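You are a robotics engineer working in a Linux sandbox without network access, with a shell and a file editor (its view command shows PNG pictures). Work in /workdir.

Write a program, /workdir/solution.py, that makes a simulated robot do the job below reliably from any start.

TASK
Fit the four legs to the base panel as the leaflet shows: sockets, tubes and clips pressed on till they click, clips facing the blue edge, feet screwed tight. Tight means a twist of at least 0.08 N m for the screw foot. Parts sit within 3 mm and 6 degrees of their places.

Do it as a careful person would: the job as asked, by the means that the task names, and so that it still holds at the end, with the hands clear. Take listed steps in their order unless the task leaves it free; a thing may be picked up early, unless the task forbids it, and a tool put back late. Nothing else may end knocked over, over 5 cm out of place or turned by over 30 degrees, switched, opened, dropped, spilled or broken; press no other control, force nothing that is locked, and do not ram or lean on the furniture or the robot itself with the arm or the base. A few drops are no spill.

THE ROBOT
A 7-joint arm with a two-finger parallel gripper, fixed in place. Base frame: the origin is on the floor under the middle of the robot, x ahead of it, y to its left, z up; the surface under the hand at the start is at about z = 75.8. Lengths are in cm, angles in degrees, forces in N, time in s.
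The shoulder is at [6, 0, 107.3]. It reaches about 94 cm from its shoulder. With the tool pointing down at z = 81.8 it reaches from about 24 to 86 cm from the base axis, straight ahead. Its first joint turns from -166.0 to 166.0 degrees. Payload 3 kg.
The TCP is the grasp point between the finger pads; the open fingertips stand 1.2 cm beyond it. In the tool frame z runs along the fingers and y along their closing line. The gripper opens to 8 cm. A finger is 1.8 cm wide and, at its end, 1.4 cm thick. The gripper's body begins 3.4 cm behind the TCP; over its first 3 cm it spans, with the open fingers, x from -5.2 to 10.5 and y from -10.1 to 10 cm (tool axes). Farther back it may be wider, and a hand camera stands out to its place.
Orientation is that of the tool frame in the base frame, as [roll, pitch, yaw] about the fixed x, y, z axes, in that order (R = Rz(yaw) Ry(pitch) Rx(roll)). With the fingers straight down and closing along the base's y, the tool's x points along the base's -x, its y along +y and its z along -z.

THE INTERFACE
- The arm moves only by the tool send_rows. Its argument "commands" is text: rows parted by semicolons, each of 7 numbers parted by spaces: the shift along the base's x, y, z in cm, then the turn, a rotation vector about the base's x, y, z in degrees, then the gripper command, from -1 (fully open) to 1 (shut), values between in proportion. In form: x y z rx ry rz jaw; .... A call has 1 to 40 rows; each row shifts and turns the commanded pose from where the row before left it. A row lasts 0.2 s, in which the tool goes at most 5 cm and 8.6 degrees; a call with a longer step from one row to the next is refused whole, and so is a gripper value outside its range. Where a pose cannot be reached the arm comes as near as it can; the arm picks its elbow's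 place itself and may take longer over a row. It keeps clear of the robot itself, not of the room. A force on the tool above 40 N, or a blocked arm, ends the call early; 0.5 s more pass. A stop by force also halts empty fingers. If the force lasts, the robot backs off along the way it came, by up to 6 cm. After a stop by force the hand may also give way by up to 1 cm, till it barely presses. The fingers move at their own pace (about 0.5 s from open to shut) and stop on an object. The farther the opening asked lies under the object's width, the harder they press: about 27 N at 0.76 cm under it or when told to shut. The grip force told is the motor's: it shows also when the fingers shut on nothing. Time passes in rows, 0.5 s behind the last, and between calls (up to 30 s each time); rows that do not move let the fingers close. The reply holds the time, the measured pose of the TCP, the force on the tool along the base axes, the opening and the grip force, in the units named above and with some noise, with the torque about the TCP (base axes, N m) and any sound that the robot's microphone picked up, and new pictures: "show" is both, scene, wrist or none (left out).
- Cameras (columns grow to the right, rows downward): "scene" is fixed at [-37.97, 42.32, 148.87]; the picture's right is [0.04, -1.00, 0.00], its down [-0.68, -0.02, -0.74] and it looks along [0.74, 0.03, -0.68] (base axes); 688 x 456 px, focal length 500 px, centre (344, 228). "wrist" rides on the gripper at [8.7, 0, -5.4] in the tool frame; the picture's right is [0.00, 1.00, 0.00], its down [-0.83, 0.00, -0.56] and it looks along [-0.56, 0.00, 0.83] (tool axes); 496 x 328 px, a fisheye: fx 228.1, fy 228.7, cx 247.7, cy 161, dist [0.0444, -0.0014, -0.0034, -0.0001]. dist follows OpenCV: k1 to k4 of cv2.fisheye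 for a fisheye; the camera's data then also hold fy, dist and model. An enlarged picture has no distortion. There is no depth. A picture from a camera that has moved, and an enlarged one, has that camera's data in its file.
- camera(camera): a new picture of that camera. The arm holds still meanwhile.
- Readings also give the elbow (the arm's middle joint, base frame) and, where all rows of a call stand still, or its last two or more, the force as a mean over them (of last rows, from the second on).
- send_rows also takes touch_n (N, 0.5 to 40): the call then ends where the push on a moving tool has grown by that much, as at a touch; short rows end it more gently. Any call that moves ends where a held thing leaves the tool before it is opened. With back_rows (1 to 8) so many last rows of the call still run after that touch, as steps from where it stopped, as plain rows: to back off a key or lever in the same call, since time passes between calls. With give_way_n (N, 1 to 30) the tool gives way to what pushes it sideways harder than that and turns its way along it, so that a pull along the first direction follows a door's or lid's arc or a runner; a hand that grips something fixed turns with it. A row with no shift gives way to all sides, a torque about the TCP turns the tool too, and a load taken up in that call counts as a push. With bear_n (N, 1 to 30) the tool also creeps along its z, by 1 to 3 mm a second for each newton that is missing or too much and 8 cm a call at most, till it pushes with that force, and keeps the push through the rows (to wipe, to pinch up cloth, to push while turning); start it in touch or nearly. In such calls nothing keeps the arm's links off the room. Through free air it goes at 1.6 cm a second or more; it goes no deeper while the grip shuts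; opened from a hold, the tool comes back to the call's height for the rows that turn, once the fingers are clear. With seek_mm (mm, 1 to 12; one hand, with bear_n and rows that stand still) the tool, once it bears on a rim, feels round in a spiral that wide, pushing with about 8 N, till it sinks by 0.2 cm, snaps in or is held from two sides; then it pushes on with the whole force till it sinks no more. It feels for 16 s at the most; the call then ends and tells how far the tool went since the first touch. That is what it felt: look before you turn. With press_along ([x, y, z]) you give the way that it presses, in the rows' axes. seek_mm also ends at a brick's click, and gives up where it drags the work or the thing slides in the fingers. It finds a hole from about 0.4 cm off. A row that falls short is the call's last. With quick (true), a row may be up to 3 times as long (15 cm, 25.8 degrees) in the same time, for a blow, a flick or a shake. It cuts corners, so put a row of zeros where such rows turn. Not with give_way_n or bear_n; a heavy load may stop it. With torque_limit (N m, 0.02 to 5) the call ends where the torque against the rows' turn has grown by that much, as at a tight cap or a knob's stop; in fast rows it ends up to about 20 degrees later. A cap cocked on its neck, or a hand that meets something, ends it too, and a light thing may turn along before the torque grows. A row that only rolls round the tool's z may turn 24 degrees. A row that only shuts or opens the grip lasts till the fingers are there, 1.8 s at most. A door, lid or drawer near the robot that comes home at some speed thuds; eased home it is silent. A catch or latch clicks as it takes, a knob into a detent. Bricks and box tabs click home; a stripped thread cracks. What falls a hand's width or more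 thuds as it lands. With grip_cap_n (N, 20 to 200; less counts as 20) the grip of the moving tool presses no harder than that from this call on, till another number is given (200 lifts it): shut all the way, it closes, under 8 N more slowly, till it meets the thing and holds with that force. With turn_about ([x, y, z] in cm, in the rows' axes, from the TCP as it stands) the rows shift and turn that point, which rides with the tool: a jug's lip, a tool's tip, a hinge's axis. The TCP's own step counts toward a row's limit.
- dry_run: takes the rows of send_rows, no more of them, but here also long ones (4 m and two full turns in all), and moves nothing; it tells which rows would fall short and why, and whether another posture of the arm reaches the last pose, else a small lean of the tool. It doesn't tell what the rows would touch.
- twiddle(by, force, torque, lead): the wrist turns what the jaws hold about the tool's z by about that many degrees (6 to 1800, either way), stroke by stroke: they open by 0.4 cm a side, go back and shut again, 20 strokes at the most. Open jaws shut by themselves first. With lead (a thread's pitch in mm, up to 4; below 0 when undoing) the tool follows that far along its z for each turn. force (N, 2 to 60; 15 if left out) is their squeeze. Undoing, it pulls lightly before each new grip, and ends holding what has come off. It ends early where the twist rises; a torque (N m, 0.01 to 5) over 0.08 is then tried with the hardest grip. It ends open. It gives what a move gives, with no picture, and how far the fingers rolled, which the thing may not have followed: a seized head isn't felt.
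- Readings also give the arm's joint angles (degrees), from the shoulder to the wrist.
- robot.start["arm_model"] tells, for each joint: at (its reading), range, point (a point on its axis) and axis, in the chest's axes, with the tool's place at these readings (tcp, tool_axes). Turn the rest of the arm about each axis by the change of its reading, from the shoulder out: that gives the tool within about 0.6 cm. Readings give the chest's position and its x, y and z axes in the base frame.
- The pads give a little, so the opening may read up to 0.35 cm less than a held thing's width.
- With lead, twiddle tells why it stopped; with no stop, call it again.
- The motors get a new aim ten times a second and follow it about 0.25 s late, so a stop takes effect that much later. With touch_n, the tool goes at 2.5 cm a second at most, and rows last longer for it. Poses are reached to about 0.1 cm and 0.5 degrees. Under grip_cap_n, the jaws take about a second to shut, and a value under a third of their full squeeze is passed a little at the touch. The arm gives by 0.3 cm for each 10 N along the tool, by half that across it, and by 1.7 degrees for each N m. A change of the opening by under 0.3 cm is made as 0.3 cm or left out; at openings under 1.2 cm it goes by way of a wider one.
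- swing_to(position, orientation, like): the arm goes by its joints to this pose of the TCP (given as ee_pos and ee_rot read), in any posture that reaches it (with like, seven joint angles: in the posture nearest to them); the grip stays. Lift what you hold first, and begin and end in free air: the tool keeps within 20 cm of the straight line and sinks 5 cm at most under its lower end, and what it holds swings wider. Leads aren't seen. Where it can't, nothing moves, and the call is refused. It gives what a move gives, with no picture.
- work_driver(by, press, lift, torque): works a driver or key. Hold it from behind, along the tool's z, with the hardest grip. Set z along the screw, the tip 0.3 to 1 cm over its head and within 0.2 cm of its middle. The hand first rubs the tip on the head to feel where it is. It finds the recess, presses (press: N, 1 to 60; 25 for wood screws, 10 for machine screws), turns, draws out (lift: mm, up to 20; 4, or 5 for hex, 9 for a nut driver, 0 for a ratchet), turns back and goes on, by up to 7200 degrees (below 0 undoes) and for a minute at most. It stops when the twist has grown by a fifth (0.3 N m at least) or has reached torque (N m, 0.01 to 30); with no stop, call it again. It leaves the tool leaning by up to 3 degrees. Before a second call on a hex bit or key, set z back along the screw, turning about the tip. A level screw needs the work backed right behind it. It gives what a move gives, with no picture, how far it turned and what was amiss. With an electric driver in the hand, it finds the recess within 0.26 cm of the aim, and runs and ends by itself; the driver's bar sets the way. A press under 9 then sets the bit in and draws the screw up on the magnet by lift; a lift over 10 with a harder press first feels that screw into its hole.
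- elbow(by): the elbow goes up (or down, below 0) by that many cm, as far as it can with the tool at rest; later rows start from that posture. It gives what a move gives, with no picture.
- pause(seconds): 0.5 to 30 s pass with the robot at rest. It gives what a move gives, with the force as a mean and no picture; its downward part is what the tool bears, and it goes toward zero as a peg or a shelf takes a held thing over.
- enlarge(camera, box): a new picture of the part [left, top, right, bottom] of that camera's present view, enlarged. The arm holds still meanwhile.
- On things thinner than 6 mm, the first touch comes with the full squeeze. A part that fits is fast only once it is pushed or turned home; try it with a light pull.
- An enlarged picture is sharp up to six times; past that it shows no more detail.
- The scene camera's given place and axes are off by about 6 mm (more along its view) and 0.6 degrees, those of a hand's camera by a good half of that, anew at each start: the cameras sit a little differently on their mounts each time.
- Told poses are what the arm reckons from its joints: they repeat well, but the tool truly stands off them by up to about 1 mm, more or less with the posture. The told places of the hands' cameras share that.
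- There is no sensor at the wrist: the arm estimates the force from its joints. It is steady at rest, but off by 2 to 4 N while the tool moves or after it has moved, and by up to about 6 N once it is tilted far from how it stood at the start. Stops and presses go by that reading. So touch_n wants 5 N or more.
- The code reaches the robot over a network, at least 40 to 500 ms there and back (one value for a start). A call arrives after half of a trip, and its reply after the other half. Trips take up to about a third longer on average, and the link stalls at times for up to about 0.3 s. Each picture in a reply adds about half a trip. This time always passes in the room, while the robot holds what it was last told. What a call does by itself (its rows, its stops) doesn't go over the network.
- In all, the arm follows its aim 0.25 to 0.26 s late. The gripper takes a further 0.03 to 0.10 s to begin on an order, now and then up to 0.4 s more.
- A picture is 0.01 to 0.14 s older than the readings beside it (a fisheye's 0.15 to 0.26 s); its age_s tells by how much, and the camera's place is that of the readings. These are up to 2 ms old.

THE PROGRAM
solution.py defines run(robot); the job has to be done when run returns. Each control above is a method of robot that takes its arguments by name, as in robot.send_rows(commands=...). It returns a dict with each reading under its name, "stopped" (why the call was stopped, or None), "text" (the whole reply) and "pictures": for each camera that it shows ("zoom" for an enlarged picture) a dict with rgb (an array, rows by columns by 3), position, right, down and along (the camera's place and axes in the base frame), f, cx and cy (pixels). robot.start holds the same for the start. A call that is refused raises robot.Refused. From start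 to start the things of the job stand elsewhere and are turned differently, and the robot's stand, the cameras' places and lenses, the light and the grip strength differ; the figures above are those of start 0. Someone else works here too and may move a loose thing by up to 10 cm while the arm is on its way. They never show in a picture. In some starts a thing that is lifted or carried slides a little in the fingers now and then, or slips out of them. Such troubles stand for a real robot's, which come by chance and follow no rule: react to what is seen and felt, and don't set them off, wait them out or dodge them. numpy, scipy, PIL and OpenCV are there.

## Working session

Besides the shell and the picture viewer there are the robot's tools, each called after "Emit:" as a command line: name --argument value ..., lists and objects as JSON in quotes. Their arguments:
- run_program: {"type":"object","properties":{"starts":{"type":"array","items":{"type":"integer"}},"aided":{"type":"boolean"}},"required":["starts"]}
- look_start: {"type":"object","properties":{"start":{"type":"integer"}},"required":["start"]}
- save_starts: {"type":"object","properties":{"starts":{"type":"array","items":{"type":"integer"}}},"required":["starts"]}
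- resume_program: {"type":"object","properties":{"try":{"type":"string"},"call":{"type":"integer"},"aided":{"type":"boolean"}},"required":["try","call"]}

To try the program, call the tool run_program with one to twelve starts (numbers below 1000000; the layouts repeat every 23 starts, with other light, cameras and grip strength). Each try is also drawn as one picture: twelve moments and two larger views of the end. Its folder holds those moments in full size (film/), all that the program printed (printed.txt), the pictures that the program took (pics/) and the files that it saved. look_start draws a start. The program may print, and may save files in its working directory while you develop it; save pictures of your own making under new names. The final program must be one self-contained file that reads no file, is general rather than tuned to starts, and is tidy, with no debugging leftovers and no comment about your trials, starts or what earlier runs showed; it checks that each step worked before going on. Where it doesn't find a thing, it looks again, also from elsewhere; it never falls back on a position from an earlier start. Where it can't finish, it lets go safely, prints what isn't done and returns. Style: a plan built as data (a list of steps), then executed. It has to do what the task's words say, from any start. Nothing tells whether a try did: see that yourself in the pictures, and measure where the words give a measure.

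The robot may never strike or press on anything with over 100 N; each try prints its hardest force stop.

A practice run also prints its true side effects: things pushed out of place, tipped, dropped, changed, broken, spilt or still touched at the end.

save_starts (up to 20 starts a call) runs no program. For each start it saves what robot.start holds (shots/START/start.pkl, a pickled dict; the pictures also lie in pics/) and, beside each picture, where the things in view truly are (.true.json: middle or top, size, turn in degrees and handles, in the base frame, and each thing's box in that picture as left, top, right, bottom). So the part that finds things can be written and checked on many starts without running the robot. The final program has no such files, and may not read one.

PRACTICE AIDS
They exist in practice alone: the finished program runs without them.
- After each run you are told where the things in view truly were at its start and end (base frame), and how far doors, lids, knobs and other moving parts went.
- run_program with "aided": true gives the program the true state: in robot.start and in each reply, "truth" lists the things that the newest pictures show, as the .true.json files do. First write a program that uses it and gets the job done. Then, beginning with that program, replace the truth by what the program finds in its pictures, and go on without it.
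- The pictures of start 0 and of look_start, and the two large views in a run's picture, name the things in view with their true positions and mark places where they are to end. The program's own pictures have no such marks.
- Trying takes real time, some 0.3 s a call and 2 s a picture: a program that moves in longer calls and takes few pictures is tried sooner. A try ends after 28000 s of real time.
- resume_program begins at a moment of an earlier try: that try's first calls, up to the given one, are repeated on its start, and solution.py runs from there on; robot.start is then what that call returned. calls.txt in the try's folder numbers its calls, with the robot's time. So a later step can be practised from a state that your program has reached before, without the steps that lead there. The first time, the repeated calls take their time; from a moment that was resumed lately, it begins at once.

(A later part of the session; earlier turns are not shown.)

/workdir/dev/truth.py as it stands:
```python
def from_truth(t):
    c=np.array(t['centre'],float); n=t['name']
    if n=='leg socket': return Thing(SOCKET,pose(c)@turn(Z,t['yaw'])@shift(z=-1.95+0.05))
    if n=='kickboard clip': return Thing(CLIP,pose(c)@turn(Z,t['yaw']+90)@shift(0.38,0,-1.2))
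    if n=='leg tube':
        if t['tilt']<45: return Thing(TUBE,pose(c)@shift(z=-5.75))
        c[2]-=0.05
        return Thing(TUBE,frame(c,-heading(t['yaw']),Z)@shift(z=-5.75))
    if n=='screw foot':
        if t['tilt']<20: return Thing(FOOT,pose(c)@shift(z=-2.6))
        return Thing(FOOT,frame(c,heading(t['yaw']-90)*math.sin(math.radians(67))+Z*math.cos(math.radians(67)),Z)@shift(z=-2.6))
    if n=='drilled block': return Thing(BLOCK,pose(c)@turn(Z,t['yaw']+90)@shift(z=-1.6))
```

```bash
cd /workdir && cat src/70_job.py
```

```text
# ---------------------------------------------------------------- the job

@dataclass(frozen=True)
class Seat:
    """Where a kind of part ends: heights are those of its base."""
    home: float     # over the panel's top
    rise: float     # over home, where it is clear of its host
    entered: float  # over home, where it has found its way in
    host: Shape


SEATS = {SOCKET: Seat(-PEG_LENGTH, 2.2, 0.85, HOLES), TUBE: Seat(0.45, 3.6, 0.9, SOCKET),
         CLIP: Seat(2.8, 10.4, 0.9, TUBE), FOOT: Seat(9.3, 3.8, 1.4, TUBE)}
SPINS = {SOCKET: range(0, 360, 90), TUBE: range(0, 360, 10), CLIP: [0], FOOT: range(0, 360, 10)}
IN_HAND = (0.3, 0.06, 0.3, 1.0, 3.0, 4.0)
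TIGHT = 0.15
THREAD_PITCH = 3.0

# Views in the panel's frame: x, y, distance, radius, slant, and heading of the camera.
PANEL_VIEWS = [(-3, 0, 34, 22, 0, 0), (-5, 10, 25, 14, 0, 120), (-5, -10, 25, 14, 0, 240), (0, 0, 32, 22, 25, 180)]
WIDE_SURVEY = [(-10, y) for y in (-46, -23, 0, 23, 46)] + [(16, y) for y in (44, 22, 0, -22, -44)]
CLOSE_SURVEY = [(x, side * y) for x, side in ((-14, 1), (4, -1), (22, 1)) for y in range(-54, 55, 18)]
UNKNOWN = Shape("unknown", [Solid((20, -45, -2), (55, 50, 32)), Solid((-21, -65, -2), (35, 65, 11))])


def bore_contrast(tube, z, view, others):
    """How much darker the middle of a tube's end is than its rim; None if the view does not tell."""
    points = apply(tube.pose, [[radius * heading(way) + z * Z for way in range(0, 360, 10)]
                               for radius in (0.7, 0.9, 1.22, 1.33)])
    seen = (view.shows(points) & ~hidden(points.reshape(-1, 3), view.eye, others).reshape(4, -1)).all(0)
    if seen.mean() < 0.6 or angle_between(view.eye - points[0, 0], tube.pose[:3, 2] * (1 if z else -1)) > 66:
        return None
    light = sample(view.log_rgb.mean(-1), view.project(points))[:, seen]
    return float(np.percentile(light[2:].mean(0) - light[:2].mean(0), 70))


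def turned_over(tube_pose):
    return tube_pose @ shift(z=TUBE_LENGTH) @ turn(Y, 180)


def aligned(goal, part):
    """Of the poses that are as good as the goal, the one nearest to a part's present pose."""
    if part.shape is CLIP and part.pose[:3, 2] @ goal[:3, 2] < 0:
        return goal @ shift(z=CLIP_HEIGHT) @ turn(X, 180)
    relative = inverse(goal) @ part.pose
    spin = bearing([relative[0, 0] + relative[1, 1], relative[1, 0] - relative[0, 1]])
    return goal @ turn(Z, {SOCKET: 90 * round(spin / 90), CLIP: 0}.get(part.shape, spin))


class Job:
    def __init__(self, robot):
        self.arm = Arm(robot)
        self.planner = Planner(self.arm.chain)
        self.bench, self.panel_views = None, []
        self.legs = [{} for _ in LEG_PLACES]
        self.held = None
        self.last_place = None

    # ------------------------------------------------------------ looking

    def find_panel(self):
        arm = self.arm
        panel, score = guess_panel(View(arm.robot.camera(camera="scene")["pictures"]["scene"]))
        views = []
        for x, y, distance, radius, slant, way in PANEL_VIEWS if score > 0.6 else ():
            point = apply(panel, (x, y, 0))
            view = arm.look(point, radius, eyes_over(point, distance, (0, 12, 25), slant),
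                            [Thing(UNKNOWN, panel), Thing(WALLS, panel)], bearing(panel[:3, 0]) + way)
            if view and not views:
                panel, holes = match_holes(view, panel)
                view = view if holes >= 8 else None
            views += [view] if view else []
        if len(views) >= 3:
            mount, panel, residual, used = calibrate(views, panel)
            if used >= 3 and residual < 1.2:
                arm.mount, arm.table = mount, Thing(OVER_TABLE, panel)
                self.bench, self.panel_views = Bench(panel), views
                return
        arm.swing(arm.joints + [30, -10, 0, 0, 0, 0, 0])
        raise Trouble("the panel is not to be seen")

    def sweep(self, places, distance, things):
        points = [apply(self.bench.panel.pose, (x, y, 0)) for x, y in places]
        views = [self.arm.look(point, distance * 2 / 3, eyes_over(point, distance), things) for point in points]
        return [view for view in views if view]

    def survey(self):
        bench = self.bench
        things = bench.things + [Thing(UNKNOWN, bench.panel.pose)]
        views = self.panel_views + self.sweep(WIDE_SURVEY, 36, things)
        self.arm.mount, panel, _, _ = calibrate(views, bench.panel.pose)
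        self.bench = bench = Bench(panel)
        bench.take_stock(views)
        if any(bench.missing(shape) for shape in COUNTS) or not bench.all_of(LEAFLET):
            bench.take_stock(views + self.sweep(CLOSE_SURVEY, 28, things))
        if not bench.all_of(LEAFLET):
            bench.things.append(Thing(Shape("unknown", UNKNOWN.solids[:1]), panel, fitted=True))

    def look_around(self, point):
        """Brings the surroundings of a point up to date, and searches on while something is missing."""
        bench, point = self.bench, np.append(point[:2], PANEL_Z)
        sides = bearing(point - self.arm.chain.shoulder) + np.array([[110, 140, 80], [-110, -140, -80]])
        views = [self.arm.look(point, 19, eyes_over(point, 30, (0, 15, 30), 15, ways), bench.things) for ways in sides]
        views = [view for view in views if view]
        bench.take_stock(views)
        if any(bench.missing(shape) for shape in SEATS):
            bench.take_stock(views + self.sweep(WIDE_SURVEY, 36, bench.things))

    def find_mouth(self, tube):
        """Looks at a tube's ends and turns its frame so that the open one is on top."""
        others = self.bench.besides(tube)
        contrasts = {0.0: [], TUBE_LENGTH: []}
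        ends = sorted(contrasts, key=lambda z: np.linalg.norm(apply(tube.pose, z * Z) - self.arm.chain.shoulder))
        for slant, z in itertools.product((50, 35), ends):
            point, outward = apply(tube.pose, z * Z), tube.pose[:3, 2] * (1 if z else -1)
            face = apply(tube.pose, rim(1.3, z)[:, :3]) + 0.4 * outward
            eyes = [(eye, cost + (angle_between(eye - point, outward) / 35) ** 2) for distance in (17, 24)
                    for eye, cost in eyes_over(point, distance, (0, 20, 35, 50, 65), slant, range(0, 360, 15))
                    if angle_between(eye - point, outward) < 62 and hidden(face, eye, others).mean() < 0.2]
            view = self.arm.look(point, 7, eyes, self.bench.things)
            if view is None:
                continue
            self.see_again(tube, view)
            contrast = bore_contrast(tube, z, view, others)
            contrasts[z] += [] if contrast is None else [contrast]
            if max(contrasts[z], default=0) > 0.33 or sum(map(len, contrasts.values())) >= 3:
                break
        if not any(contrasts.values()):
            raise Trouble("the tube's ends are not to be seen")
        if max(contrasts[0.0], default=0.25) > max(contrasts[TUBE_LENGTH], default=0.25):
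            tube.pose = turned_over(tube.pose)
        tube.ends_known = True

    def see_again(self, part, view):
        """Refines a part's pose from a close view."""
        others = self.bench.besides(part)
        again = fit(part, [view], others, (0.5, 0.5, 0.05, 0.4, 0.4, 8), spreads=(0.4, 0.2, 0.1, 0.05))
        if again.score < CONVINCING or np.linalg.norm(again.middle - part.middle) > 1.2:
            raise Trouble(f"the {part.shape.name} is not where it was")
        part.pose = again.pose

    def see_load(self, view):
        """Measures how the held part sits in the hand."""
        arm, fits = self.arm, []
        slides = [np.eye(4)] + [shift(x, 0, z) @ turn(Y, angle) for x, z, angle in (
            (0.7, 0, 0), (-0.7, 0, 0), (0, 0.7, 0), (0, -0.7, 0), (0, 0, 12), (0, 0, -12))]
        for slide in slides:
            guess = replace(arm.load, pose=arm.pose @ slide @ arm.load.pose)
            fits.append(fit(guess, [view], (), IN_HAND, arm.pose, (0.4, 0.25, 0.15, 0.08, 0.04)))
            if fits[0].score > 0.7:
                break
        best = max(fits, key=lambda thing: thing.score + 0.04 * (thing is fits[0]))
        if best.score < 0.3:
            raise Trouble("the part is not to be made out in the hand")
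        arm.load.pose = inverse(arm.pose) @ best.pose
        return best

    # ------------------------------------------------------------ taking and setting down

    def take(self, plan):
        """Grips a part after a last look at it."""
        arm, part = self.arm, plan.part
        self.last_place = part.middle
        arm.open_to(plan.opening)
        arm.come_to(plan.joints, between(plan.tool, plan.path[0], 3), self.bench.things)
        planned = part.pose
        self.see_again(part, arm.picture(part.middle, 8 if part.shape is TUBE else 5.5))
        path = part.pose @ inverse(planned) @ np.array(plan.path)
        arm.settle_at(path[0], 0.1)
        for tool in path[1:]:
            if not arm.feel_along(tool, 0.5 if len(path) == 2 else 0.3):
                raise Trouble("something is in the fingers' way")
        arm.settle_at(path[-1], 0.1)
        arm.open_to(0)
        if not -0.6 < arm.opening - plan.grip.width < 0.3:
            raise Trouble(f"the fingers did not close on the {part.shape.name}")
        arm.load, arm.load_width = replace(part, pose=inverse(plan.grip.pose)), plan.grip.width
        self.bench.things.remove(part)

    def lift(self, height):
        if not self.arm.glide(moved(self.arm.pose, height * Z), pace=0.8):
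            raise Trouble(f"the part did not come up: {self.arm.reply['stopped']}")

    def carry_over(self, goals, rise, costs=0.0):
        """Brings the held part over one of the goals; gives the plan for setting it down."""
        arm = self.arm
        grip = Grip(inverse(arm.load.pose), arm.load_width)
        for plan in itertools.islice(self.planner.plans(goals, [grip], self.bench.things, rise, costs), 6):
            above = arm.chain.follow(plan.joints, between(plan.tool, moved(plan.tool, rise * Z), 4))
            if above is not None and arm.travel(above[-1], self.bench.things):
                arm.settle_at(moved(plan.tool, rise * Z), 0.15)
                return plan
        raise Trouble("there is no way to set the part down")

    def let_go(self, opening):
        """Opens the fingers; gives the part, now on the bench again."""
        arm = self.arm
        part, arm.load = replace(arm.load, pose=arm.pose @ arm.load.pose), None
        self.bench.things.append(part)
        self.last_place = part.middle
        arm.open_to(opening)
        return part

    def withdraw(self):
        if not self.arm.glide(self.arm.pose @ shift(z=-APPROACH), pace=1.0):
            raise Trouble(f"the hand did not come away: {self.arm.reply['stopped']}")

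    def set_down(self, stages, costs=0.0):
        arm = self.arm
        spins = SPINS[arm.load.shape]
        goals = [replace(stage, pose=stage.pose @ turn(Z, spin)) for stage in stages for spin in spins]
        plan = self.carry_over(goals, LIFT, np.repeat(np.broadcast_to(costs, len(stages)), len(spins)))
        held = self.see_load(arm.picture(apply(arm.pose, arm.load.middle), 6.5))
        tool = aligned(plan.part.pose, held) @ inverse(arm.load.pose)
        arm.settle_at(moved(tool, 1.0 * Z), 0.15)
        arm.feel_along(tool, 0.25)
        self.let_go(plan.opening)
        self.withdraw()

    def stages(self, part, spare_panel=False):
        """Free places to rest a part on, in all its ways of resting, with their costs."""
        bench = self.bench
        others = [thing for thing in bench.besides(part) if thing.shape is not WALLS]
        table = Grid(bench.panel.pose, (-13, 26), (-56, 57), 2).points(TABLE_Z + 1).reshape(-1, 3)
        room = np.minimum.reduce([thing.distance(table) for thing in others])
        reach = np.linalg.norm((table - self.arm.chain.shoulder)[:, :2], axis=1)
        dear = 0.4 * np.maximum(11 - room, 0) + ((reach - 60) / 12) ** 2 + np.linalg.norm(table - part.middle, axis=1) / 60
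        spots = [] if spare_panel else [(apply(bench.panel.pose, (x, 0, 0)), 0.0) for x in (4, -4)]
        for index in np.argsort(dear):
            if len(spots) < 7 and room[index] > 4 and all(np.linalg.norm(table[index] - spot) > 8 for spot, _ in spots):
                spots.append((table[index] - Z, dear[index]))
        stages, costs = [], []
        for (spot, cost), (poses, oddness) in itertools.product(spots, rests(part.shape)):
            if part.shape is TUBE and poses[0, 2, 2] > 0.5:
                continue
            for way in range(0, 360, 20) if len(poses) > 1 else [0]:
                stage = replace(part, pose=moved(turn(Z, way) @ poses[0], spot))
                points = apply(stage.pose, part.shape.skin)
                if gap_to(others, points[points[:, 2] > spot[2] + 0.9], enough=1) > 0.8:
                    stages.append(stage)
                    costs.append(cost + 40 * oddness + 2 * (abs(stage.pose[2, 2] - part.pose[2, 2]) > 0.3))
        return stages, np.array(costs)

    def is_pinned(self, part, things):
        """Whether lifting a part would upset another."""
        loose = [thing for thing in things if thing is not part and thing.shape in SEATS and not thing.fitted]
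        points = apply(part.pose, part.shape.skin)
        return gap_to(loose, np.array([points + height * Z for height in (1, 2, 3)])) < min(gap_to(loose, points), 0.2) - 0.1

    def prepare(self, part, finals):
        """Makes a part easier to take: sets it down elsewhere, or moves a neighbour out of the way."""
        things = self.bench.things
        way = not self.is_pinned(part, things) and self.planner.staging(part, finals, *self.stages(part), things)
        for other in sorted(self.loose(*SEATS), key=lambda other: np.linalg.norm(other.middle - part.middle))[1:4]:
            rest = self.bench.besides(other)
            if not way and np.linalg.norm(other.middle - part.middle) < 18 and not self.is_pinned(part, rest) and next(
                    self.planner.picks(part, GRIPS[part.shape], rest), None):
                stages, costs = self.stages(other, spare_panel=True)
                near = np.array([np.linalg.norm(stage.middle - part.middle) < 16 for stage in stages])
                way = self.planner.staging(other, GRIPS[other.shape], stages, costs + 20 * near, things)
        if way:
            self.take(way[0])
            self.lift(LIFT)
            self.set_down([way[1]])
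        return bool(way)

    def loose(self, *shapes):
        return [thing for thing in self.bench.things if thing.shape in shapes and not thing.fitted]

    def fetch(self, goal, rise):
        """Takes a part in a grip with which it can be brought to a goal."""
        bench, shape = self.bench, goal.shape
        if not self.loose(shape):
            bench.take_stock(self.sweep(CLOSE_SURVEY, 28, bench.things))
        finals = self.planner.fitting_grips(goal, bench.things, rise)
        for _ in range(8):
            parts = sorted(self.loose(shape), key=lambda part: (
                part.failures, shape is TUBE and not part.ends_known, np.linalg.norm(part.middle - goal.middle)))
            if not parts:
                raise Trouble(f"no {shape.name} is to be seen")
            plans = []
            for part in parts:
                if shape is TUBE and not part.ends_known and not plans:
                    self.last_place = part.middle
                    self.find_mouth(part)
                if (shape is not TUBE or part.ends_known) and not self.is_pinned(part, bench.things):
                    plans += itertools.islice(self.planner.picks(part, finals, bench.things), 1)
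            if plans:
                plan = min(plans, key=lambda plan: plan.cost + 3 * plan.part.failures)
                plan.part.failures += 1
                self.take(plan)
                return self.lift(LIFT)
            if not any(self.prepare(part, finals) for part in parts):
                break
        raise Trouble(f"no {shape.name} can be gripped")

    # ------------------------------------------------------------ fitting

    def seat_of(self, shape, leg):
        return Thing(shape, self.bench.panel.pose @ pose(LEG_PLACES[leg] + SEATS[shape].home * Z))

    def aim(self, goal, leg):
        """Looks at the held part and at its host; gives the tool's pose for home, and the host's shift."""
        arm, seat = self.arm, SEATS[goal.shape]
        host = self.legs[leg].get(seat.host) or Thing(HOLES, self.bench.panel.pose @ pose(LEG_PLACES[leg]))
        middle = apply(arm.pose, arm.load.middle)
        view = arm.picture(middle if goal.shape is TUBE else middle - 1.2 * Z, 8 if goal.shape is TUBE else 5.5)
        held = self.see_load(view)
        mouth = apply(host.pose, host.shape.bounds.half[2] * Z + host.shape.middle)
        offset = np.zeros(3)
        if view.shows(mouth):
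            seen = fit(host, [view], [held], (0.12, 0.12, 0.02, 0.2, 0.2, 0.3), pose(mouth), (0.2, 0.1, 0.05))
            if seen.score > 0.3:
                mouth = apply(seen.pose @ inverse(host.pose), mouth)
        offset[:2] = (mouth - goal.middle)[:2] if goal.shape is not CLIP else (mouth - goal.pose[:3, 3])[:2]
        return aligned(goal.pose, held) @ inverse(arm.load.pose), offset

    def insert(self, goal, leg):
        """Lowers the held part until it has entered its seat; gives the tool's pose for home."""
        arm, seat = self.arm, SEATS[goal.shape]
        for _ in range(3):
            home, offset = self.aim(goal, leg)
            home = moved(home, offset)
            arm.settle_at(moved(home, (seat.rise - 0.6) * Z), 0.05)
            arm.sounds.clear()
            self.unloaded = arm.force[2]
            arm.feel_along(moved(home, (seat.entered - 0.45) * Z), 0.3)
            if arm.pose[2, 3] - home[2, 3] < seat.entered:
                return home
            arm.settle_at(moved(home, seat.rise * Z), 0.15)
        raise Trouble(f"the {goal.shape.name} does not go in")

    def confirm(self, part, goal):
        """Looks at a part that was let go in its seat."""
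        view = self.arm.picture(goal.middle, 8 if part.shape is TUBE else 5.5)
        seen = fit(replace(part, pose=aligned(goal.pose, part)), [view], self.bench.besides(part),
                   (0.2, 0.2, 0.1, 1.5, 1.5, 8))
        part.pose = seen.pose
        return seen

    def fit_part(self, shape, leg):
        arm, goal, seat = self.arm, self.seat_of(shape, leg), SEATS[shape]
        self.fetch(goal, seat.rise)
        plan = self.carry_over([replace(goal, pose=goal.pose @ turn(Z, spin)) for spin in SPINS[shape]], seat.rise)
        home = self.insert(goal, leg)
        if shape is not FOOT:
            arm.press(home[2, 3] - 0.7, self.unloaded)
        part = self.let_go(plan.opening)
        self.withdraw()
        if shape is not FOOT:
            self.confirm(part, goal)
            if not arm.has_clicked():
                raise Trouble(f"the {shape.name} did not click")
        part.fitted = True
        self.legs[leg][shape] = part

    def screw_tight(self, leg):
        arm, foot, goal = self.arm, self.legs[leg][FOOT], self.seat_of(FOOT, leg)
        foot.pose = moved(goal.pose, (foot.middle - goal.middle))
        upright = [grip for grip in GRIPS[FOOT] if grip.kind == (0, 0)]
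        plans = list(itertools.islice(self.planner.plans([foot], upright, self.bench.things), 12))
        if not plans:
            raise Trouble("the foot is out of reach")
        plan = min(plans, key=lambda plan: plan.cost + abs(plan.joints[6] - arm.joints[6]) / 90 + (plan.joints[6] / 90) ** 2)
        arm.open_to(7.0)
        arm.come_to(plan.joints, between(plan.tool, plan.path[0], 3), self.bench.things)
        self.see_again(foot, arm.picture(foot.middle, 5.5))
        tool = moved(plan.tool, foot.middle - apply(plan.tool @ inverse(plan.grip.pose), FOOT.middle))
        if not arm.feel_along(tool):
            raise Trouble("something is in the fingers' way")
        arm.settle_at(tool)
        tight = False
        for _ in range(4):
            reply = arm.call("twiddle", by=720, force=15, torque=TIGHT, lead=THREAD_PITCH)
            if tight := "rose to the torque" in reply["text"]:
                break
        arm.open_to(7.0)
        self.withdraw()
        self.confirm(foot, goal)
        if not tight:
            raise Trouble("the foot did not come tight")

    # ------------------------------------------------------------ after trouble

    def recover(self):
        """Frees the hand and looks at the place where it last worked."""
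        arm = self.arm
        if self.bench is None:
            return
        if arm.load:
            self.lift(2.0)
            self.set_down(*self.stages(replace(arm.load, pose=arm.pose @ arm.load.pose)))
        elif self.last_place is not None:
            if arm.opening < 0.5:
                self.last_place = arm.pose[:3, 3]
            if arm.body().gap(self.bench.things, arm.joints) < 1.5:
                arm.open_to(max(arm.opening + 1.0, 4 * (1 - arm.jaw)))
                self.withdraw()
        arm.open_to(8)
        if self.last_place is not None:
            self.look_around(self.last_place)

    def park(self):
        point = apply(self.bench.panel.pose, (-3, 0, 0))
        self.arm.open_to(8)
        self.arm.look(point, 26, eyes_over(point, 42), self.bench.things)


# ---------------------------------------------------------------- the plan

@dataclass(frozen=True)
class Step:
    name: str
    action: Callable
    arguments: tuple = ()
    tries: int = 5


LEG_NAMES = ("rear left", "rear right", "front left", "front right")
FRONT_LEGS = (2, 3)


def build_plan():
    steps = [Step("find the panel", Job.find_panel), Step("survey the table", Job.survey)]
    for shape, legs in ((SOCKET, range(4)), (TUBE, range(4)), (CLIP, FRONT_LEGS)):
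        steps += [Step(f"press on the {LEG_NAMES[leg]} {shape.name}", Job.fit_part, (shape, leg)) for leg in legs]
    for leg in range(4):
        steps += [Step(f"put in the {LEG_NAMES[leg]} foot", Job.fit_part, (FOOT, leg)),
                  Step(f"screw the {LEG_NAMES[leg]} foot tight", Job.screw_tight, (leg,))]
    return steps + [Step("take the hand away", Job.park)]


def carry_out(job, step):
    for count in range(step.tries):
        try:
            if count:
                job.recover()
            step.action(job, *step.arguments)
            return True
        except Trouble as trouble:
            print(f"{step.name}: {trouble}")
    return False


def run(robot):
    job, steps = Job(robot), build_plan()
    for index, step in enumerate(steps):
        if not carry_out(job, step):
            print("Not done:", "; ".join(step.name for step in steps[index:]))
            return
    print("All four legs are fitted.")
```

```bash
cd /workdir && cat dev/dbg.py dev/lib.py dev/t_plan.py dev/t_find.py; ls runs | tail -30; nproc; free -g
```

```text
# ---- development aids
import pickle, time, builtins, traceback
np.set_printoptions(precision=2, suppress=True, linewidth=200)
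_log=open('log.txt','w'); _t0=time.time(); _S=dict(n=0,truth=None)
def log(*a): builtins.print(*[('%.2f'%x if isinstance(x,float) else x) for x in a],file=_log,flush=True)
def print(*a): builtins.print(*a); log('!!',*a)
_call=Arm.call
def _c(self,name,**a):
    _S['n']+=1
    try: return _call(self,name,**a)
    finally:
        r=self.reply
        extra=[t.split('; the commanded')[0] for t in r['text'].split('\n') if not t.startswith(('clock','ee_','force:','ft_','gripper_w','grip_f','joint a','elbow','chest','joints allow','mean f','stops so','truth'))]
        log('   ',_S['n'],name[:5],r['clock'],r['ee_pos'],r['ee_rot'],'F',self.force.round(1).tolist(),'w',r['gripper_width'],('dq %.1f'%np.abs(self.joints-a['like']).max()) if 'like' in a else '',{k:v for k,v in a.items() if k not in('commands','like','position','orientation')} or '','|'.join(extra)[:400])
Arm.call=_c
_pic=Arm.picture
def _p(self,point,radius):
    rob=self.robot
    class Spy:
        start=rob.start
        def enlarge(s,**k):
            r=rob.enlarge(**k); _S['truth']=r.get('truth'); return r
    self.robot=Spy()
    try: v=_pic(self,point,radius)
    finally: self.robot=rob
    _S['n']+=1; v.n=_S['n']; job=_S.get('job')
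    pickle.dump(dict(rgb=v.rgb,told=v.told,f=v.focal,c=v.centre,tool=v.tool,opening=v.opening,mount=self.mount,point=point,truth=_S['truth'],load=self.load and (self.load.shape.name,self.load.pose),things=job and job.bench and [(t.shape.name,t.pose,t.fitted) for t in job.bench.things]),open('v%04d.pkl'%v.n,'wb'))
    log('   ',v.n,'picture',np.round(point,1),radius)
    return v
Arm.picture=_p
def _tr(t):
    l=[x for x in _S['truth'] or [] if t.shape.name in x['name']]
    if not l: return ''
    x=min(l,key=lambda x:np.linalg.norm(x['centre']-t.middle)); return 'TRUE-est %s yaw %s tilt %s'%(np.array(x['centre'])-t.middle,x['yaw'],x['tilt'])
def _d(a,b):
    m=inverse(a)@b; return '%s %s'%(m[:3,3],np.degrees(Rotation.from_matrix(m[:3,:3]).as_rotvec()).round(1))
def _wrap(name,before=None,after=None):
    f=getattr(Job,name)
    def g(self,*a,**k):
        _S['job']=self; keep=before(self,*a) if before else None
        r=f(self,*a,**k)
        if after: after(self,r,keep,*a)
        return r
    setattr(Job,name,g)
def _stock(s): log('stock',[s.bench.missing(x) for x in COUNTS],' '.join('%s%.2f'%(t.shape.name[0],t.score) for t in s.bench.things if not t.fitted),'T',time.time()-_t0)
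_wrap('fit_part',lambda s,shape,leg:log('==',shape.name,leg,'T',time.time()-_t0))
_wrap('screw_tight',lambda s,leg:log('== screw',leg))
_wrap('survey',after=lambda s,r,k:(log('mount',s.arm.mount[:3,3]),_stock(s)))
_wrap('look_around',after=lambda s,r,k,p:_stock(s))
_wrap('recover',lambda s:log('recover'))
_wrap('take',lambda s,p:log('take',p.part.shape.name,p.part.middle,p.grip.kind,'cost',float(p.cost),'open',float(p.opening),'path',len(p.path)),lambda s,r,k,p:log('took w',s.arm.opening))
_wrap('set_down',lambda s,st,*a:log('set_down',st[0].middle,len(st)))
_wrap('see_again',lambda s,p,v:p.middle,lambda s,r,k,p,v:log('see_again',v.n,p.middle-k,'score',float(match(p,[v],s.bench.besides(p))),_tr(p)))
_wrap('see_load',lambda s,v:s.arm.load.pose,lambda s,r,k,v:log('see_load',v.n,'score',float(r.score),'tcp moved',_d(np.eye(4),s.arm.load.pose@inverse(k)),_tr(r)))
_wrap('aim',after=lambda s,r,k,g,leg:log('aim offset',r[1][:2]))
_wrap('confirm',after=lambda s,r,k,p,g:log('confirm',_S['n'],'score',float(r.score),'off',r.middle-g.middle,_d(aligned(g.pose,r),r.pose).split('] ')[1],_tr(replace(r,pose=aligned(g.pose,r))).replace('est','goal')))
_bc=bore_contrast
def bore_contrast(t,z,v,o):
    r=_bc(t,z,v,o); log('bore',v.n,z,r); return r
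_run=run
def run(robot):
    try: _run(robot)
    except Exception: log(traceback.format_exc()); raise
    finally: log('END T',time.time()-_t0,'calls',_S['n'])
import glob, pickle, json, sys, time, os
exec(''.join(open(f).read()+'\n\n' for f in sorted(glob.glob('/workdir/src/*.py'))))
np.set_printoptions(precision=2, suppress=True, linewidth=200)
exec(open('/workdir/dev/truth.py').read())
def start_of(n): return pickle.load(open(f'/workdir/shots/{n}/start.pkl','rb'))
def truth_of(n):
    out=[]
    for c in ('scene','wrist'):
        d=json.load(open(f'/workdir/shots/{n}/pics/000_{c}.true.json'))
        for t in (d if isinstance(d,list) else d.get('things',d)):
            if not any(o['name']==t['name'] and np.linalg.norm(np.subtract(o['centre'],t['centre']))<0.5 for o in out): out.append(t)
    return out
def load_view(f,mount=None):
    d=pickle.load(open(f,'rb')); t=d['told']
    v=View(dict(rgb=d['rgb'],position=t[:3,3],right=t[:3,0],down=t[:3,1],along=t[:3,2],f=d['f'],cx=d['c'][0]+0.3,cy=d['c'][1]+0.3),d['mount'] if mount is None else mount,d['tool'],d['opening'])
    v.point=d['point']; v.name=f; return v
def survey_of(n,run='011'):
    d=f'/workdir/runs/{run}_start{n}'; cal=pickle.load(open(d+'/cal.pkl','rb'))
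    return cal,[load_view(f,cal['mount']) for f in sorted(glob.glob(d+'/v*.pkl'))]
def draw(view,things,others=(),k=1,gamma=0.7,mask=True,crop=None):
    im=(255*(view.rgb/255.)**gamma).astype(np.uint8); im=cv2.resize(im,None,fx=k,fy=k,interpolation=cv2.INTER_CUBIC)
    if mask:
        cs,_=cv2.findContours(np.isinf(view.hand_depth).astype(np.uint8),cv2.RETR_LIST,cv2.CHAIN_APPROX_NONE); cv2.drawContours(im,[(c*k).astype(int) for c in cs],-1,(0,120,255),1)
    for t in things:
        tr=Trace(t,view,[o for o in others if o is not t],0.15)
        if len(tr.points):
            for p,s,c in zip((view.project(tr.points)+.5)*k-.5,tr.support(),tr.contour):
                cv2.circle(im,tuple(int(x) for x in np.round(p*8)),10,((0,255,0) if c else (0,255,255)) if s>0.4 else ((255,0,0) if c else (255,0,255)),-1,cv2.LINE_AA,3)
    if crop is not None:
        c=view.project(crop[0])*k; h=int(crop[1]*view.focal/view.depth(crop[0])*k); im=cv2.getRectSubPix(im,(2*h,2*h),(float(c[0]),float(c[1])))
    return im
def sheet(ims,cols,size,out='/tmp/m.png',labels=None):
    o=[]
    for i,a in enumerate(ims):
        s=size/max(a.shape[:2]); a=cv2.resize(a,None,fx=s,fy=s,interpolation=cv2.INTER_AREA if s<1 else cv2.INTER_LINEAR)
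        b=np.zeros((size,size,3),np.uint8); a=a[:size,:size]; b[:a.shape[0],:a.shape[1]]=a
        if labels: cv2.putText(b,str(labels[i]),(4,14),0,0.45,(255,255,0),1,cv2.LINE_AA)
        o.append(b)
    while len(o)%cols: o.append(o[0]*0)
    cv2.imwrite(out,np.vstack([np.hstack(o[i:i+cols]) for i in range(0,len(o),cols)])[...,::-1])
SH={s.name:s for s in (SOCKET,TUBE,CLIP,FOOT,BLOCK,PANEL,WALLS,LEAFLET)}
def layout_of(n): return [Thing(SH[a],p,fitted=a in('panel','walls')) for a,p in pickle.load(open(f'/workdir/dev/layout{n}.pkl','rb'))]
def topmap(things,shoulder,k=5,extra=()):
    P=things[0].pose; im=np.full((95*k,134*k,3),200,np.uint8)
    px=lambda p:(lambda q:np.stack([(67-q[...,1])*k,(60-q[...,0])*k],-1))(apply(inverse(P),p))
    col=dict(socket=(90,90,90),tube=(0,0,0),clip=(255,255,255),foot=(0,0,120),block=(200,140,60),panel=(220,160,80),leaflet=(150,200,150))
    cv2.rectangle(im,(2*k,6*k),(132*k,81*k),(0,0,0),1)
    for t in things:
        if t.shape is WALLS: continue
        for p in px(apply(t.pose,t.shape.skin)): cv2.circle(im,tuple(int(x) for x in p),1,col[t.shape.name],-1)
    for r in (80,85,90): cv2.circle(im,tuple(int(x) for x in px(shoulder)),r*k,(255,0,0),1)
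    for pts,c in extra:
        for p in px(pts): cv2.circle(im,tuple(int(x) for x in p),1,c,-1)
    return im
SH['holes']=HOLES
def things_at(f):
    d=pickle.load(open(f,'rb')); return [Thing(SH[a],p,fitted=k) for a,p,k in d['things'] if a in SH]
def P6(p,r): return pose(p,Rotation.from_euler('xyz',r,degrees=True).as_matrix())
def held_at(f):
    d=pickle.load(open(f,'rb')); return Thing(SH[d['load'][0]],d['tool']@d['load'][1])
def dd(a,b):
    m=inverse(a)@b; return np.append(m[:3,3],np.degrees(Rotation.from_matrix(m[:3,:3]).as_rotvec()))
exec(open('/workdir/dev/lib.py').read())
class R:
    def __init__(s,n): s.start=start_of(n)
for n in map(int,sys.argv[1:]):
    job=Job(R(n)); things=layout_of(n); job.bench=b=Bench(things[0].pose); b.things+=things[2:]; pl=job.planner; ch=pl.chain
    out=[]; T0=time.time()
    for shape,legs in ((SOCKET,range(4)),(TUBE,range(4)),(CLIP,(2,3)),(FOOT,range(4))):
        for leg in legs:
            goal=job.seat_of(shape,leg); parts=job.loose(shape)
            if not parts: b.things.append(replace(goal,fitted=True)); continue
            t0=time.time(); finals=pl.fitting_grips(goal,b.things,SEATS[shape].rise); tf=time.time()-t0
            p=min(parts,key=lambda t:np.linalg.norm(t.middle-goal.middle)); r=np.hypot(*(p.middle-ch.shoulder)[:2]); os_=[]
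            for flip in ((0,1) if shape is TUBE and abs(p.pose[2,2])<.5 else (0,)):
                if flip: p.pose=turned_over(p.pose)
                t0=time.time(); k=None if job.is_pinned(p,b.things) else next(pl.picks(p,finals,b.things),None)
                if k: o='%s%.0f%s'%(shape.name[0],k.cost,'+shove' if len(k.path)>2 else '')+(str(k.grip.kind).replace(' ','') if shape is CLIP else '')
                else:
                    got=[]; job.take=lambda plan:got.append(plan); job.lift=lambda h:0; job.set_down=lambda s:got.append(s[0])
                    ok=job.prepare(p,finals)
                    o='%s[r%.0f %s]'%(shape.name[0].upper(),r,'NOPICK' if not ok else ('stage' if got[0].part is p else 'move '+got[0].part.shape.name)+' %.0f'%got[0].cost+('+shove' if len(got[0].path)>2 else '')+' @%d,%d'%tuple(apply(inverse(b.panel.pose),got[1].middle)[:2]))
                if time.time()-t0+tf>8: o+='~%d+%ds'%(tf,time.time()-t0)
                os_.append(o)
            out.append('/'.join(os_)); p.pose=goal.pose; p.fitted=True
    print(n,' '.join(out),'%ds'%(time.time()-T0),flush=True)
exec(open('/workdir/dev/lib.py').read())
for n in map(int,sys.argv[1:]):
    cal,views=survey_of(n); truth=[from_truth(t) for t in truth_of(n)]; t0=time.time()
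    b=Bench(cal['panel']); b.take_stock(views); out=[]
    for t in b.things[2:]:
        d=min([np.linalg.norm(o.middle-t.middle) for o in truth if o.shape is t.shape] or [0])
        out.append('%s%.2f%s'%(t.shape.name[0],t.score,'' if d<0.4 or t.shape is BLOCK else '!%.1f'%d)+('' if abs(t.pose[2,2])>0.9999 or abs(t.pose[2,2])<0.01 else '^%.0f'%angle_between(t.pose[:3,2],Z)))
    print(n,[b.missing(s) for s in COUNTS],' '.join(out),'%.0fs'%(time.time()-t0),flush=True)
    pickle.dump([(t.shape.name,t.pose) for t in b.things],open(f'/workdir/dev/layout{n}.pkl','wb'))
002_start0
003_start0
005_start0
006_start0
007_start0
008_start0
009_start1
010_start1
011_start0
011_start11
011_start13
011_start14
011_start16
011_start4
011_start5
011_start7
011_start8
011_start9
012_start1
012_start10
012_start12
012_start15
012_start17
012_start18
012_start19
012_start2
012_start3
012_start6
013_start1
013_start11
2
               total        used        free      shared  buff/cache   available
Mem:               3           0           3           0           0           3
Swap:              0           0           0
```

View /workdir/start0/pics/000_scene.png

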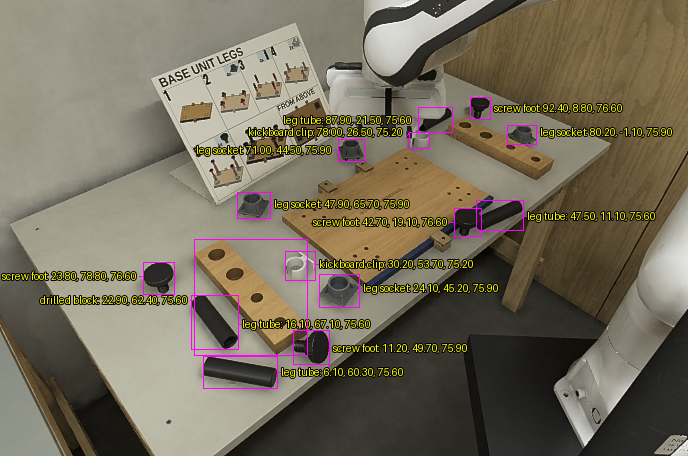

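```bash
cd /workdir && ls runs/013_start1 | head -20; grep -v '^    ' runs/013_start1/log.txt | cut -c1-220 | head -90
```

```text
calls.txt
film
film.png
log.txt
pics
printed.txt
solution.py
v0003.pkl
v0006.pkl
v0010.pkl
v0014.pkl
v0018.pkl
v0021.pkl
v0024.pkl
v0027.pkl
v0030.pkl
v0033.pkl
v0037.pkl
v0040.pkl
v0043.pkl
mount [-0.02 -0.24  0.16]
stock [0, 0, 0, 0, 0] l0.66 b0.82 b0.78 t0.90 f0.87 f0.87 t0.86 f0.83 t0.83 f0.82 t0.79 c0.77 c0.76 s0.70 s0.69 s0.64 s0.64 T 89.20
== socket 0 T 89.20
take socket [43.27 27.26 75.89] (0, 0, 0) cost 0.23 open 6.10 path 2
see_again 52 [ 0.12 -0.07 -0.04] score 0.78 TRUE-est [-0.09  0.11  0.04] yaw -43.0 tilt 0
took w 4.09
see_load 61 score 0.76 tcp moved [ 0.01  0.01 -0.02] [ 0.2 -0.7 -0.9] TRUE-est [-0.04  0.19  0.1 ] yaw 90.0 tilt 0
aim offset [-0.02 -0.07]
confirm 77 score 0.83 off [ 0.01 -0.07  0.08] [ 0.2 -0.8  0. ] TRUE-goal [-0.02  0.06  0.19] yaw 90.0 tilt 1
== socket 1 T 134.43
take socket [ 71.89 -41.4   75.89] (0, 0, 0) cost 0.23 open 6.10 path 2
!! press on the rear right socket: the socket is not where it was
recover
stock [0, 0, 0, 0, 0] l0.66 b0.82 b0.78 t0.90 f0.87 f0.87 t0.86 f0.83 t0.83 f0.82 t0.79 c0.77 c0.76 s0.70 s0.69 s0.62 T 148.26
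== socket 1 T 148.26
take socket [41.33 52.59 75.93] (0, 0, 0) cost 0.23 open 6.10 path 2
see_again 95 [ 0.1   0.01 -0.06] score 0.85 TRUE-est [-0.13 -0.    0.03] yaw 52.0 tilt 0
took w 4.09
see_load 105 score 0.77 tcp moved [-0.05 -0.03  0.07] [ 0.6  0.1 -0.2] TRUE-est [0.03 0.11 0.17] yaw 0.0 tilt 1
aim offset [ 0.06 -0.07]
confirm 130 score 0.80 off [ 0.03 -0.06  0.06] [-0.2  0.  -0.2] TRUE-goal [0.01 0.06 0.19] yaw 0.0 tilt 1
== socket 2 T 198.03
take socket [ 41.04 -47.05  75.88] (0, 0, 0) cost 0.44 open 6.10 path 2
see_again 134 [-0.12 -0.05 -0.03] score 0.80 TRUE-est [0.18 0.1  0.05] yaw 178.0 tilt 0
took w 4.09
see_load 144 score 0.77 tcp moved [-0.05 -0.06 -0.02] [ 0.4 -0.1  0. ] TRUE-est [-0.16  0.17  0.12] yaw -90.0 tilt 0
aim offset [ 0.06 -0.09]
confirm 161 score 0.81 off [ 0.08 -0.1  -0.  ] [-0.  -0.3 -0.1] TRUE-goal [-0.02  0.05  0.19] yaw -90.0 tilt 0
== socket 3 T 244.71
take socket [ 75.88 -36.99  75.92] (0, 15, 0) cost 0.67 open 6.10 path 2
see_again 168 [-0.18  0.06 -0.05] score 0.81 TRUE-est [0.   0.13 0.03] yaw -101.0 tilt 0
took w 4.09
see_load 178 score 0.77 tcp moved [-0.24 -0.03  0.03] [ 0.1 -0.1  0.2] TRUE-est [-0.02  0.09  0.2 ] yaw 180.0 tilt 0
aim offset [-0.04 -0.06]
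confirm 191 score 0.80 off [-0.01 -0.1   0.01] [ 0.5 -0.8 -0.2] TRUE-goal [0.01 0.05 0.19] yaw 180.0 tilt 1
== tube 0 T 285.89
see_again 195 [-0.09 -0.08 -0.01] score 0.86 TRUE-est [0.08 0.17 0.16] yaw 161.0 tilt 90
bore 195 11.50 0.75
take tube [56.02 25.83 75.44] (9.2, 90, 0) cost 2.59 open 5.10 path 2
see_again 199 [ 0.11 -0.03  0.01] score 0.86 TRUE-est [-0.02  0.2   0.14] yaw 161.0 tilt 90
took w 3.04
see_load 209 score 0.65 tcp moved [ 0.03 -0.04 -0.  ] [ 0.  -0.1 -0.5] TRUE-est [ 0.03  0.23 -0.08] yaw 70.0 tilt 0
aim offset [ 0.04 -0.06]
confirm 221 score 0.79 off [ 0.01 -0.16  0.25] [-0.2 -1.   0. ] TRUE-goal [-0.02  0.06  0.24] yaw 69.0 tilt 0
== tube 1 T 330.75
see_again 226 [ 0.04 -0.04 -0.  ] score 0.74 TRUE-est [-0.07  0.13  0.12] yaw 41.0 tilt 90
bore 226 0.00 0.14
see_again 230 [-0.03  0.03 -0.  ] score 0.77 TRUE-est [-0.04  0.1   0.12] yaw 41.0 tilt 90
bore 230 11.50 0.64
see_again 233 [-0.05 -0.02 -0.  ] score 0.78 TRUE-est [0.11 0.03 0.13] yaw -118.0 tilt 90
bore 233 11.50 0.53
take tube [ 51.19 -26.33  75.47] (9.2, 90, 0) cost 2.38 open 5.10 path 2
see_again 238 [-0.04 -0.02  0.  ] score 0.88 TRUE-est [0.14 0.05 0.12] yaw -118.0 tilt 90
took w 3.04
see_load 248 score 0.63 tcp moved [ 0.1  -0.01 -0.06] [-0.  -0.3 -0.4] TRUE-est [ 0.04  0.03 -0.06] yaw -70.0 tilt 1
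aim offset [ 0.03 -0.05]
confirm 262 score 0.76 off [0.02 0.04 0.15] [ 0.2  1.1 -0. ] TRUE-goal [0.01 0.06 0.24] yaw -70.0 tilt 0
== tube 2 T 392.32
see_again 267 [ 0.01 -0.03 -0.01] score 0.88 TRUE-est [-0.16  0.18  0.15] yaw 104.0 tilt 90
bore 267 0.00 0.94
take tube [69.86 23.82 75.45] (9.2, 90, 0) cost 2.50 open 5.10 path 2
see_again 271 [-0.03 -0.05  0.  ] score 0.89 TRUE-est [-0.13  0.22  0.15] yaw 104.0 tilt 90
took w 3.04
see_load 283 score 0.61 tcp moved [ 0.   -0.03 -0.  ] [ 0.  -0.1  0. ] TRUE-est [-0.01  0.17 -0.05] yaw 60.0 tilt 0
aim offset [-0.06 -0.16]
confirm 293 score 0.76 off [-0.07 -0.21  0.22] [ 0.   0.4 -0. ] TRUE-goal [-0.02  0.05  0.24] yaw 60.0 tilt 0
== tube 3 T 438.01
take tube [ 68.54 -10.2   75.48] (9.2, -90, 0.6) cost 1.17 open 5.10 path 2
see_again 299 [-0.06 -0.11  0.01] score 0.84 TRUE-est [0.02 0.22 0.12] yaw 41.0 tilt 90
took w 3.04
set_down [46.   -0.05 77.21] 1
see_load 310 score 0.80 tcp moved [-0.01 -0.03  0.01] [0.1 0.6 0.1] TRUE-est [0.11 0.15 0.02] yaw 1.0 tilt 91
take tube [46.02 -0.09 77.3 ] (9.2, 90, 0) cost 1.46 open 5.10 path 2
see_again 319 [0.22 0.19 0.  ] score 0.87 TRUE-est [-0.05  0.11  0.09] yaw 70.0 tilt 90
took w 2.99
see_load 329 score 0.62 tcp moved [ 0.03  0.01 -0.04] [-0.  -0.4  0.6] TRUE-est [ 0.05  0.09 -0.11] yaw -69.0 tilt 1
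aim offset [-0.04 -0.11]
confirm 341 score 0.71 off [-0.05 -0.01  0.08] [ 0.2  1.5 -0. ] TRUE-goal [0.01 0.05 0.24] yaw -70.0 tilt 0
== clip 2 T 529.05
take clip [ 62.7  -24.99  75.16] (270, 42, 1.4) cost 7.02 open 5.47 path 2
see_again 347 [-0.06  0.04  0.  ] score 0.83 TRUE-est [0.17 0.04 0.04] yaw 23.0 tilt 0
took w 4.73
see_load 357 score 0.83 tcp moved [-0.01 -0.01  0.01] [-0.2 -1.2  0.2] TRUE-est [-0.2   0.07  0.08] yaw -90.0 tilt 0
aim offset [-0.01 -0.05]
confirm 370 score 0.80 off [-0.03 -0.1   0.04] [-0.3 -0.1  0.5] TRUE-goal [-0.14  0.05  0.24] yaw -89.0 tilt 0
== clip 3 T 572.60
take clip [69.84  7.54 75.12] (0, 0, 0) cost 1.28 open 6.08 path 2
see_again 375 [-0.04 -0.1  -0.02] score 0.78 TRUE-est [-0.1   0.17  0.1 ] yaw -60.0 tilt 0
took w 4.09
set_down [54.   -0.06 76.86] 1
```

```bash
cd /workdir && grep -v '^    ' runs/013_start1/log.txt | cut -c1-200 | sed -n '91,200p'; sed -n '/== tube 0/,/== tube 1/p' runs/013_start1/log.txt | cut -c1-260
```

```text
see_load 384 score 0.69 tcp moved [-0.05 -0.01  0.07] [ 0.  -0.4  0.2] TRUE-est [-0.03 -0.06  0.19] yaw -10.0 tilt 0
take clip [53.95 -0.06 76.87] (270, 50, 0.7) cost 4.28 open 6.77 path 2
see_again 393 [-0.08  0.01  0.01] score 0.86 TRUE-est [ 0.03 -0.05  0.11] yaw -10.0 tilt 0
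took w 4.76
see_load 403 score 0.78 tcp moved [ 0.04 -0.02 -0.04] [-0.3 -0.9 -0. ] TRUE-est [-0.16  0.04  0.11] yaw -90.0 tilt 0
aim offset [-0.01 -0.01]
confirm 417 score 0.78 off [-0.03 -0.01  0.05] [-0.2 -0.2  0.5] TRUE-goal [-0.11  0.05  0.24] yaw -89.0 tilt 0
== foot 0 T 641.07
take foot [ 55.25 -50.09  76.56] (0, 0) cost 0.01 open 7.30 path 2
see_again 422 [ 0.02 -0.07 -0.05] score 0.80 TRUE-est [0.04 0.15 0.09] yaw 114.0 tilt 0
took w 5.28
see_load 434 score 0.69 tcp moved [ 0.01 -0.01 -0.09] [ 0.2  1.4 -0. ] TRUE-est [-0.11  0.2  -0.05] yaw 164.0 tilt 0
aim offset [ 0.15 -0.02]
== screw 0
see_again 443 [-0.03 -0.02 -0.06] score 0.79 TRUE-est [-0.03  0.19  0.05] yaw 164.0 tilt 0
confirm 452 score 0.79 off [ 0.12 -0.04  0.02] [ 0.   0.3 -0. ] TRUE-goal [0.08 0.06 0.17] yaw 167.0 tilt 0
== foot 1 T 750.24
take foot [50.08 51.47 76.53] (0, 0) cost 0.00 open 7.30 path 2
see_again 457 [ 0.12 -0.03 -0.01] score 0.83 TRUE-est [-0.1   0.06  0.08] yaw 103.0 tilt 0
took w 5.25
see_load 467 score 0.62 tcp moved [ 0.1  -0.   -0.04] [ 0.1  1.  -0. ] TRUE-est [-0.02  0.18  0.07] yaw 73.0 tilt 1
aim offset [ 0.04 -0.05]
== screw 1
see_again 479 [ 0.03  0.02 -0.05] score 0.78 TRUE-est [-0.03  0.17  0.08] yaw 74.0 tilt 0
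confirm 486 score 0.81 off [ 0.09 -0.06 -0.01] [-0.2  0.4 -0. ] TRUE-goal [0.11 0.06 0.17] yaw 78.0 tilt 0
== foot 2 T 862.49
take foot [58.74 48.1  76.5 ] (0, 0) cost 0.34 open 7.30 path 2
see_again 491 [ 0.05 -0.03 -0.02] score 0.80 TRUE-est [-0.09  0.12  0.12] yaw 133.0 tilt 0
took w 5.25
see_load 500 score 0.71 tcp moved [-0.08 -0.03  0.01] [-0.1 -1.1  0.1] TRUE-est [-0.09 -0.06  0.1 ] yaw -7.0 tilt 1
aim offset [ 0.02 -0.13]
== screw 2
see_again 510 [ 0.02 -0.05 -0.01] score 0.80 TRUE-est [-0.02  0.09  0.12] yaw -7.0 tilt 1
confirm 517 score 0.81 off [ 0.08  0.02 -0.02] [-0.1  0.2 -0. ] TRUE-goal [-0.02  0.05  0.17] yaw -3.0 tilt 0
== foot 3 T 973.73
take foot [ 34.14 -23.07  76.5 ] (15, 0) cost 0.63 open 7.30 path 2
see_again 523 [-0.05 -0.05 -0.02] score 0.83 TRUE-est [0.01 0.12 0.13] yaw 19.0 tilt 0
took w 5.31
see_load 532 score 0.63 tcp moved [ 0.02 -0.02 -0.03] [0.1 0.8 0.5] TRUE-est [0.07 0.05 0.14] yaw 60.0 tilt 0
aim offset [-0.05 -0.03]
== screw 3
see_again 542 [ 0.03 -0.01 -0.01] score 0.79 TRUE-est [-0.05  0.1   0.16] yaw 60.0 tilt 0
confirm 549 score 0.79 off [ 0.05 -0.13 -0.03] [ 0.5  0.2 -0. ] TRUE-goal [ 0.01 -0.05  0.17] yaw 60.0 tilt 0
!! All four legs are fitted.
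END T 1087.13 calls 553
== tube 0 T 285.89
    192 swing 321.20 [50.73, 7.41, 86.19] [-161.4, -3.3, 173.1] F [0.1, 1.0, 0.4] w 6.09 dq 1.8  
    193 swing 323.30 [44.39, 33.67, 89.58] [-163.4, 23.3, 169.9] F [2.8, 1.1, 1.3] w 6.09 dq 1.2  
    194 send_ 324.20 [44.39, 33.68, 89.54] [-163.4, 23.2, 170.0] F [2.3, 1.2, 1.4] w 6.09   
    195 picture [50.7 27.8 75.5] 7
see_again 195 [-0.09 -0.08 -0.01] score 0.86 TRUE-est [0.08 0.17 0.16] yaw 161.0 tilt 90
bore 195 11.50 0.75
take tube [56.02 25.83 75.44] (9.2, 90, 0) cost 2.59 open 5.10 path 2
    196 send_ 325.70 [44.39, 33.68, 89.54] [-163.4, 23.2, 170.0] F [2.3, 1.2, 1.4] w 5.10   
    197 swing 327.60 [52.84, 26.91, 81.49] [-179.9, -0.4, 161.0] F [0.0, 1.6, 1.7] w 5.10 dq 0.3  
    198 send_ 328.90 [52.76, 26.93, 81.48] [179.9, -0.1, 160.7] F [0.0, 0.5, 1.8] w 5.10   
    199 picture [56.  25.8 75.4] 8
see_again 199 [ 0.11 -0.03  0.01] score 0.86 TRUE-est [-0.02  0.2   0.14] yaw 161.0 tilt 90
    200 send_ 330.50 [52.87, 26.98, 81.48] [180.0, -0.1, 160.7] F [-0.1, 0.7, 1.4] w 5.10   
    201 send_ 334.10 [52.93, 26.94, 75.48] [179.9, -0.5, 160.7] F [-0.0, 1.6, 1.6] w 5.10  {'touch_n': 9} 
    202 send_ 335.40 [52.82, 26.89, 75.48] [179.9, -0.5, 161.2] F [1.0, 1.5, 1.5] w 5.10   
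    203 send_ 336.90 [52.82, 26.89, 75.48] [179.9, -0.5, 161.2] F [1.1, 1.4, 1.5] w 3.04   
took w 3.04
    204 send_ 338.80 [52.82, 26.92, 78.93] [179.9, -0.5, 161.2] F [0.3, 2.3, -1.9] w 3.04   
    205 swing 341.30 [54.42, 20.54, 88.27] [-156.5, -37.6, -150.3] F [2.2, -0.3, -1.5] w 3.04 dq 1.1  
    206 swing 343.10 [58.26, 14.89, 93.96] [89.2, -89.9, -19.1] F [-1.4, -1.0, 0.2] w 3.04 dq 0.2  
    207 swing 344.20 [58.29, 14.93, 88.92] [144.9, -89.9, -74.7] F [-0.5, -1.3, 0.9] w 3.04 dq 0.2  
    208 send_ 345.40 [58.16, 14.88, 88.9] [-31.7, -89.7, 101.3] F [-0.5, -1.2, 1.2] w 3.04   
    209 picture [58.2 14.9 85.5] 8
see_load 209 score 0.65 tcp moved [ 0.03 -0.04 -0.  ] [ 0.  -0.1 -0.5] TRUE-est [ 0.03  0.23 -0.08] yaw 70.0 tilt 0
aim offset [ 0.04 -0.06]
    210 send_ 347.00 [58.26, 14.9, 88.24] [-95.0, -89.4, 164.6] F [0.5, -1.7, 1.5] w 3.04   
    211 send_ 348.30 [58.17, 14.87, 88.33] [-94.9, -89.4, 164.5] F [1.1, -2.2, 1.4] w 3.04   
    212 send_ 349.60 [58.26, 14.89, 88.22] [-35.9, -89.7, 105.5] F [1.3, -2.4, 0.9] w 3.04   
    213 send_ 352.40 [58.24, 14.9, 85.78] [-88.4, -89.5, 158.0] F [-1.6, -3.9, 3.9] w 3.04  {'touch_n': 9} 
    214 send_ 353.70 [58.25, 14.9, 85.76] [-85.5, -89.5, 155.1] F [-1.9, -3.8, 8.5] w 3.04   
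    215 send_ 354.90 [58.26, 14.9, 85.75] [-82.4, -89.6, 152.0] F [-2.4, -3.8, 11.6] w 3.04   
    216 send_ 356.20 [58.27, 14.9, 85.75] [-78.7, -89.6, 148.3] F [-3.0, -3.8, 14.3] w 3.04   
    217 send_ 357.40 [58.24, 14.89, 85.61] [-72.7, -89.8, 142.3] F [-4.4, -4.6, 16.4] w 3.04   heard: snap
    218 send_ 358.70 [58.23, 14.88, 85.61] [-86.0, -89.7, 155.5] F [-2.0, -4.4, 6.6] w 3.04   
    219 send_ 359.80 [58.25, 14.9, 85.49] [-57.5, -89.3, 127.1] F [-1.6, -4.1, 3.8] w 5.13   
    220 send_ 361.80 [60.32, 20.57, 85.52] [-75.2, -89.4, 144.8] F [-2.0, -2.5, 1.3] w 5.13   
    221 picture [58.2 14.9 81.9] 8
confirm 221 score 0.79 off [ 0.01 -0.16  0.25] [-0.2 -1.   0. ] TRUE-goal [-0.02  0.06  0.24] yaw 69.0 tilt 0
== tube 1 T 330.75
```

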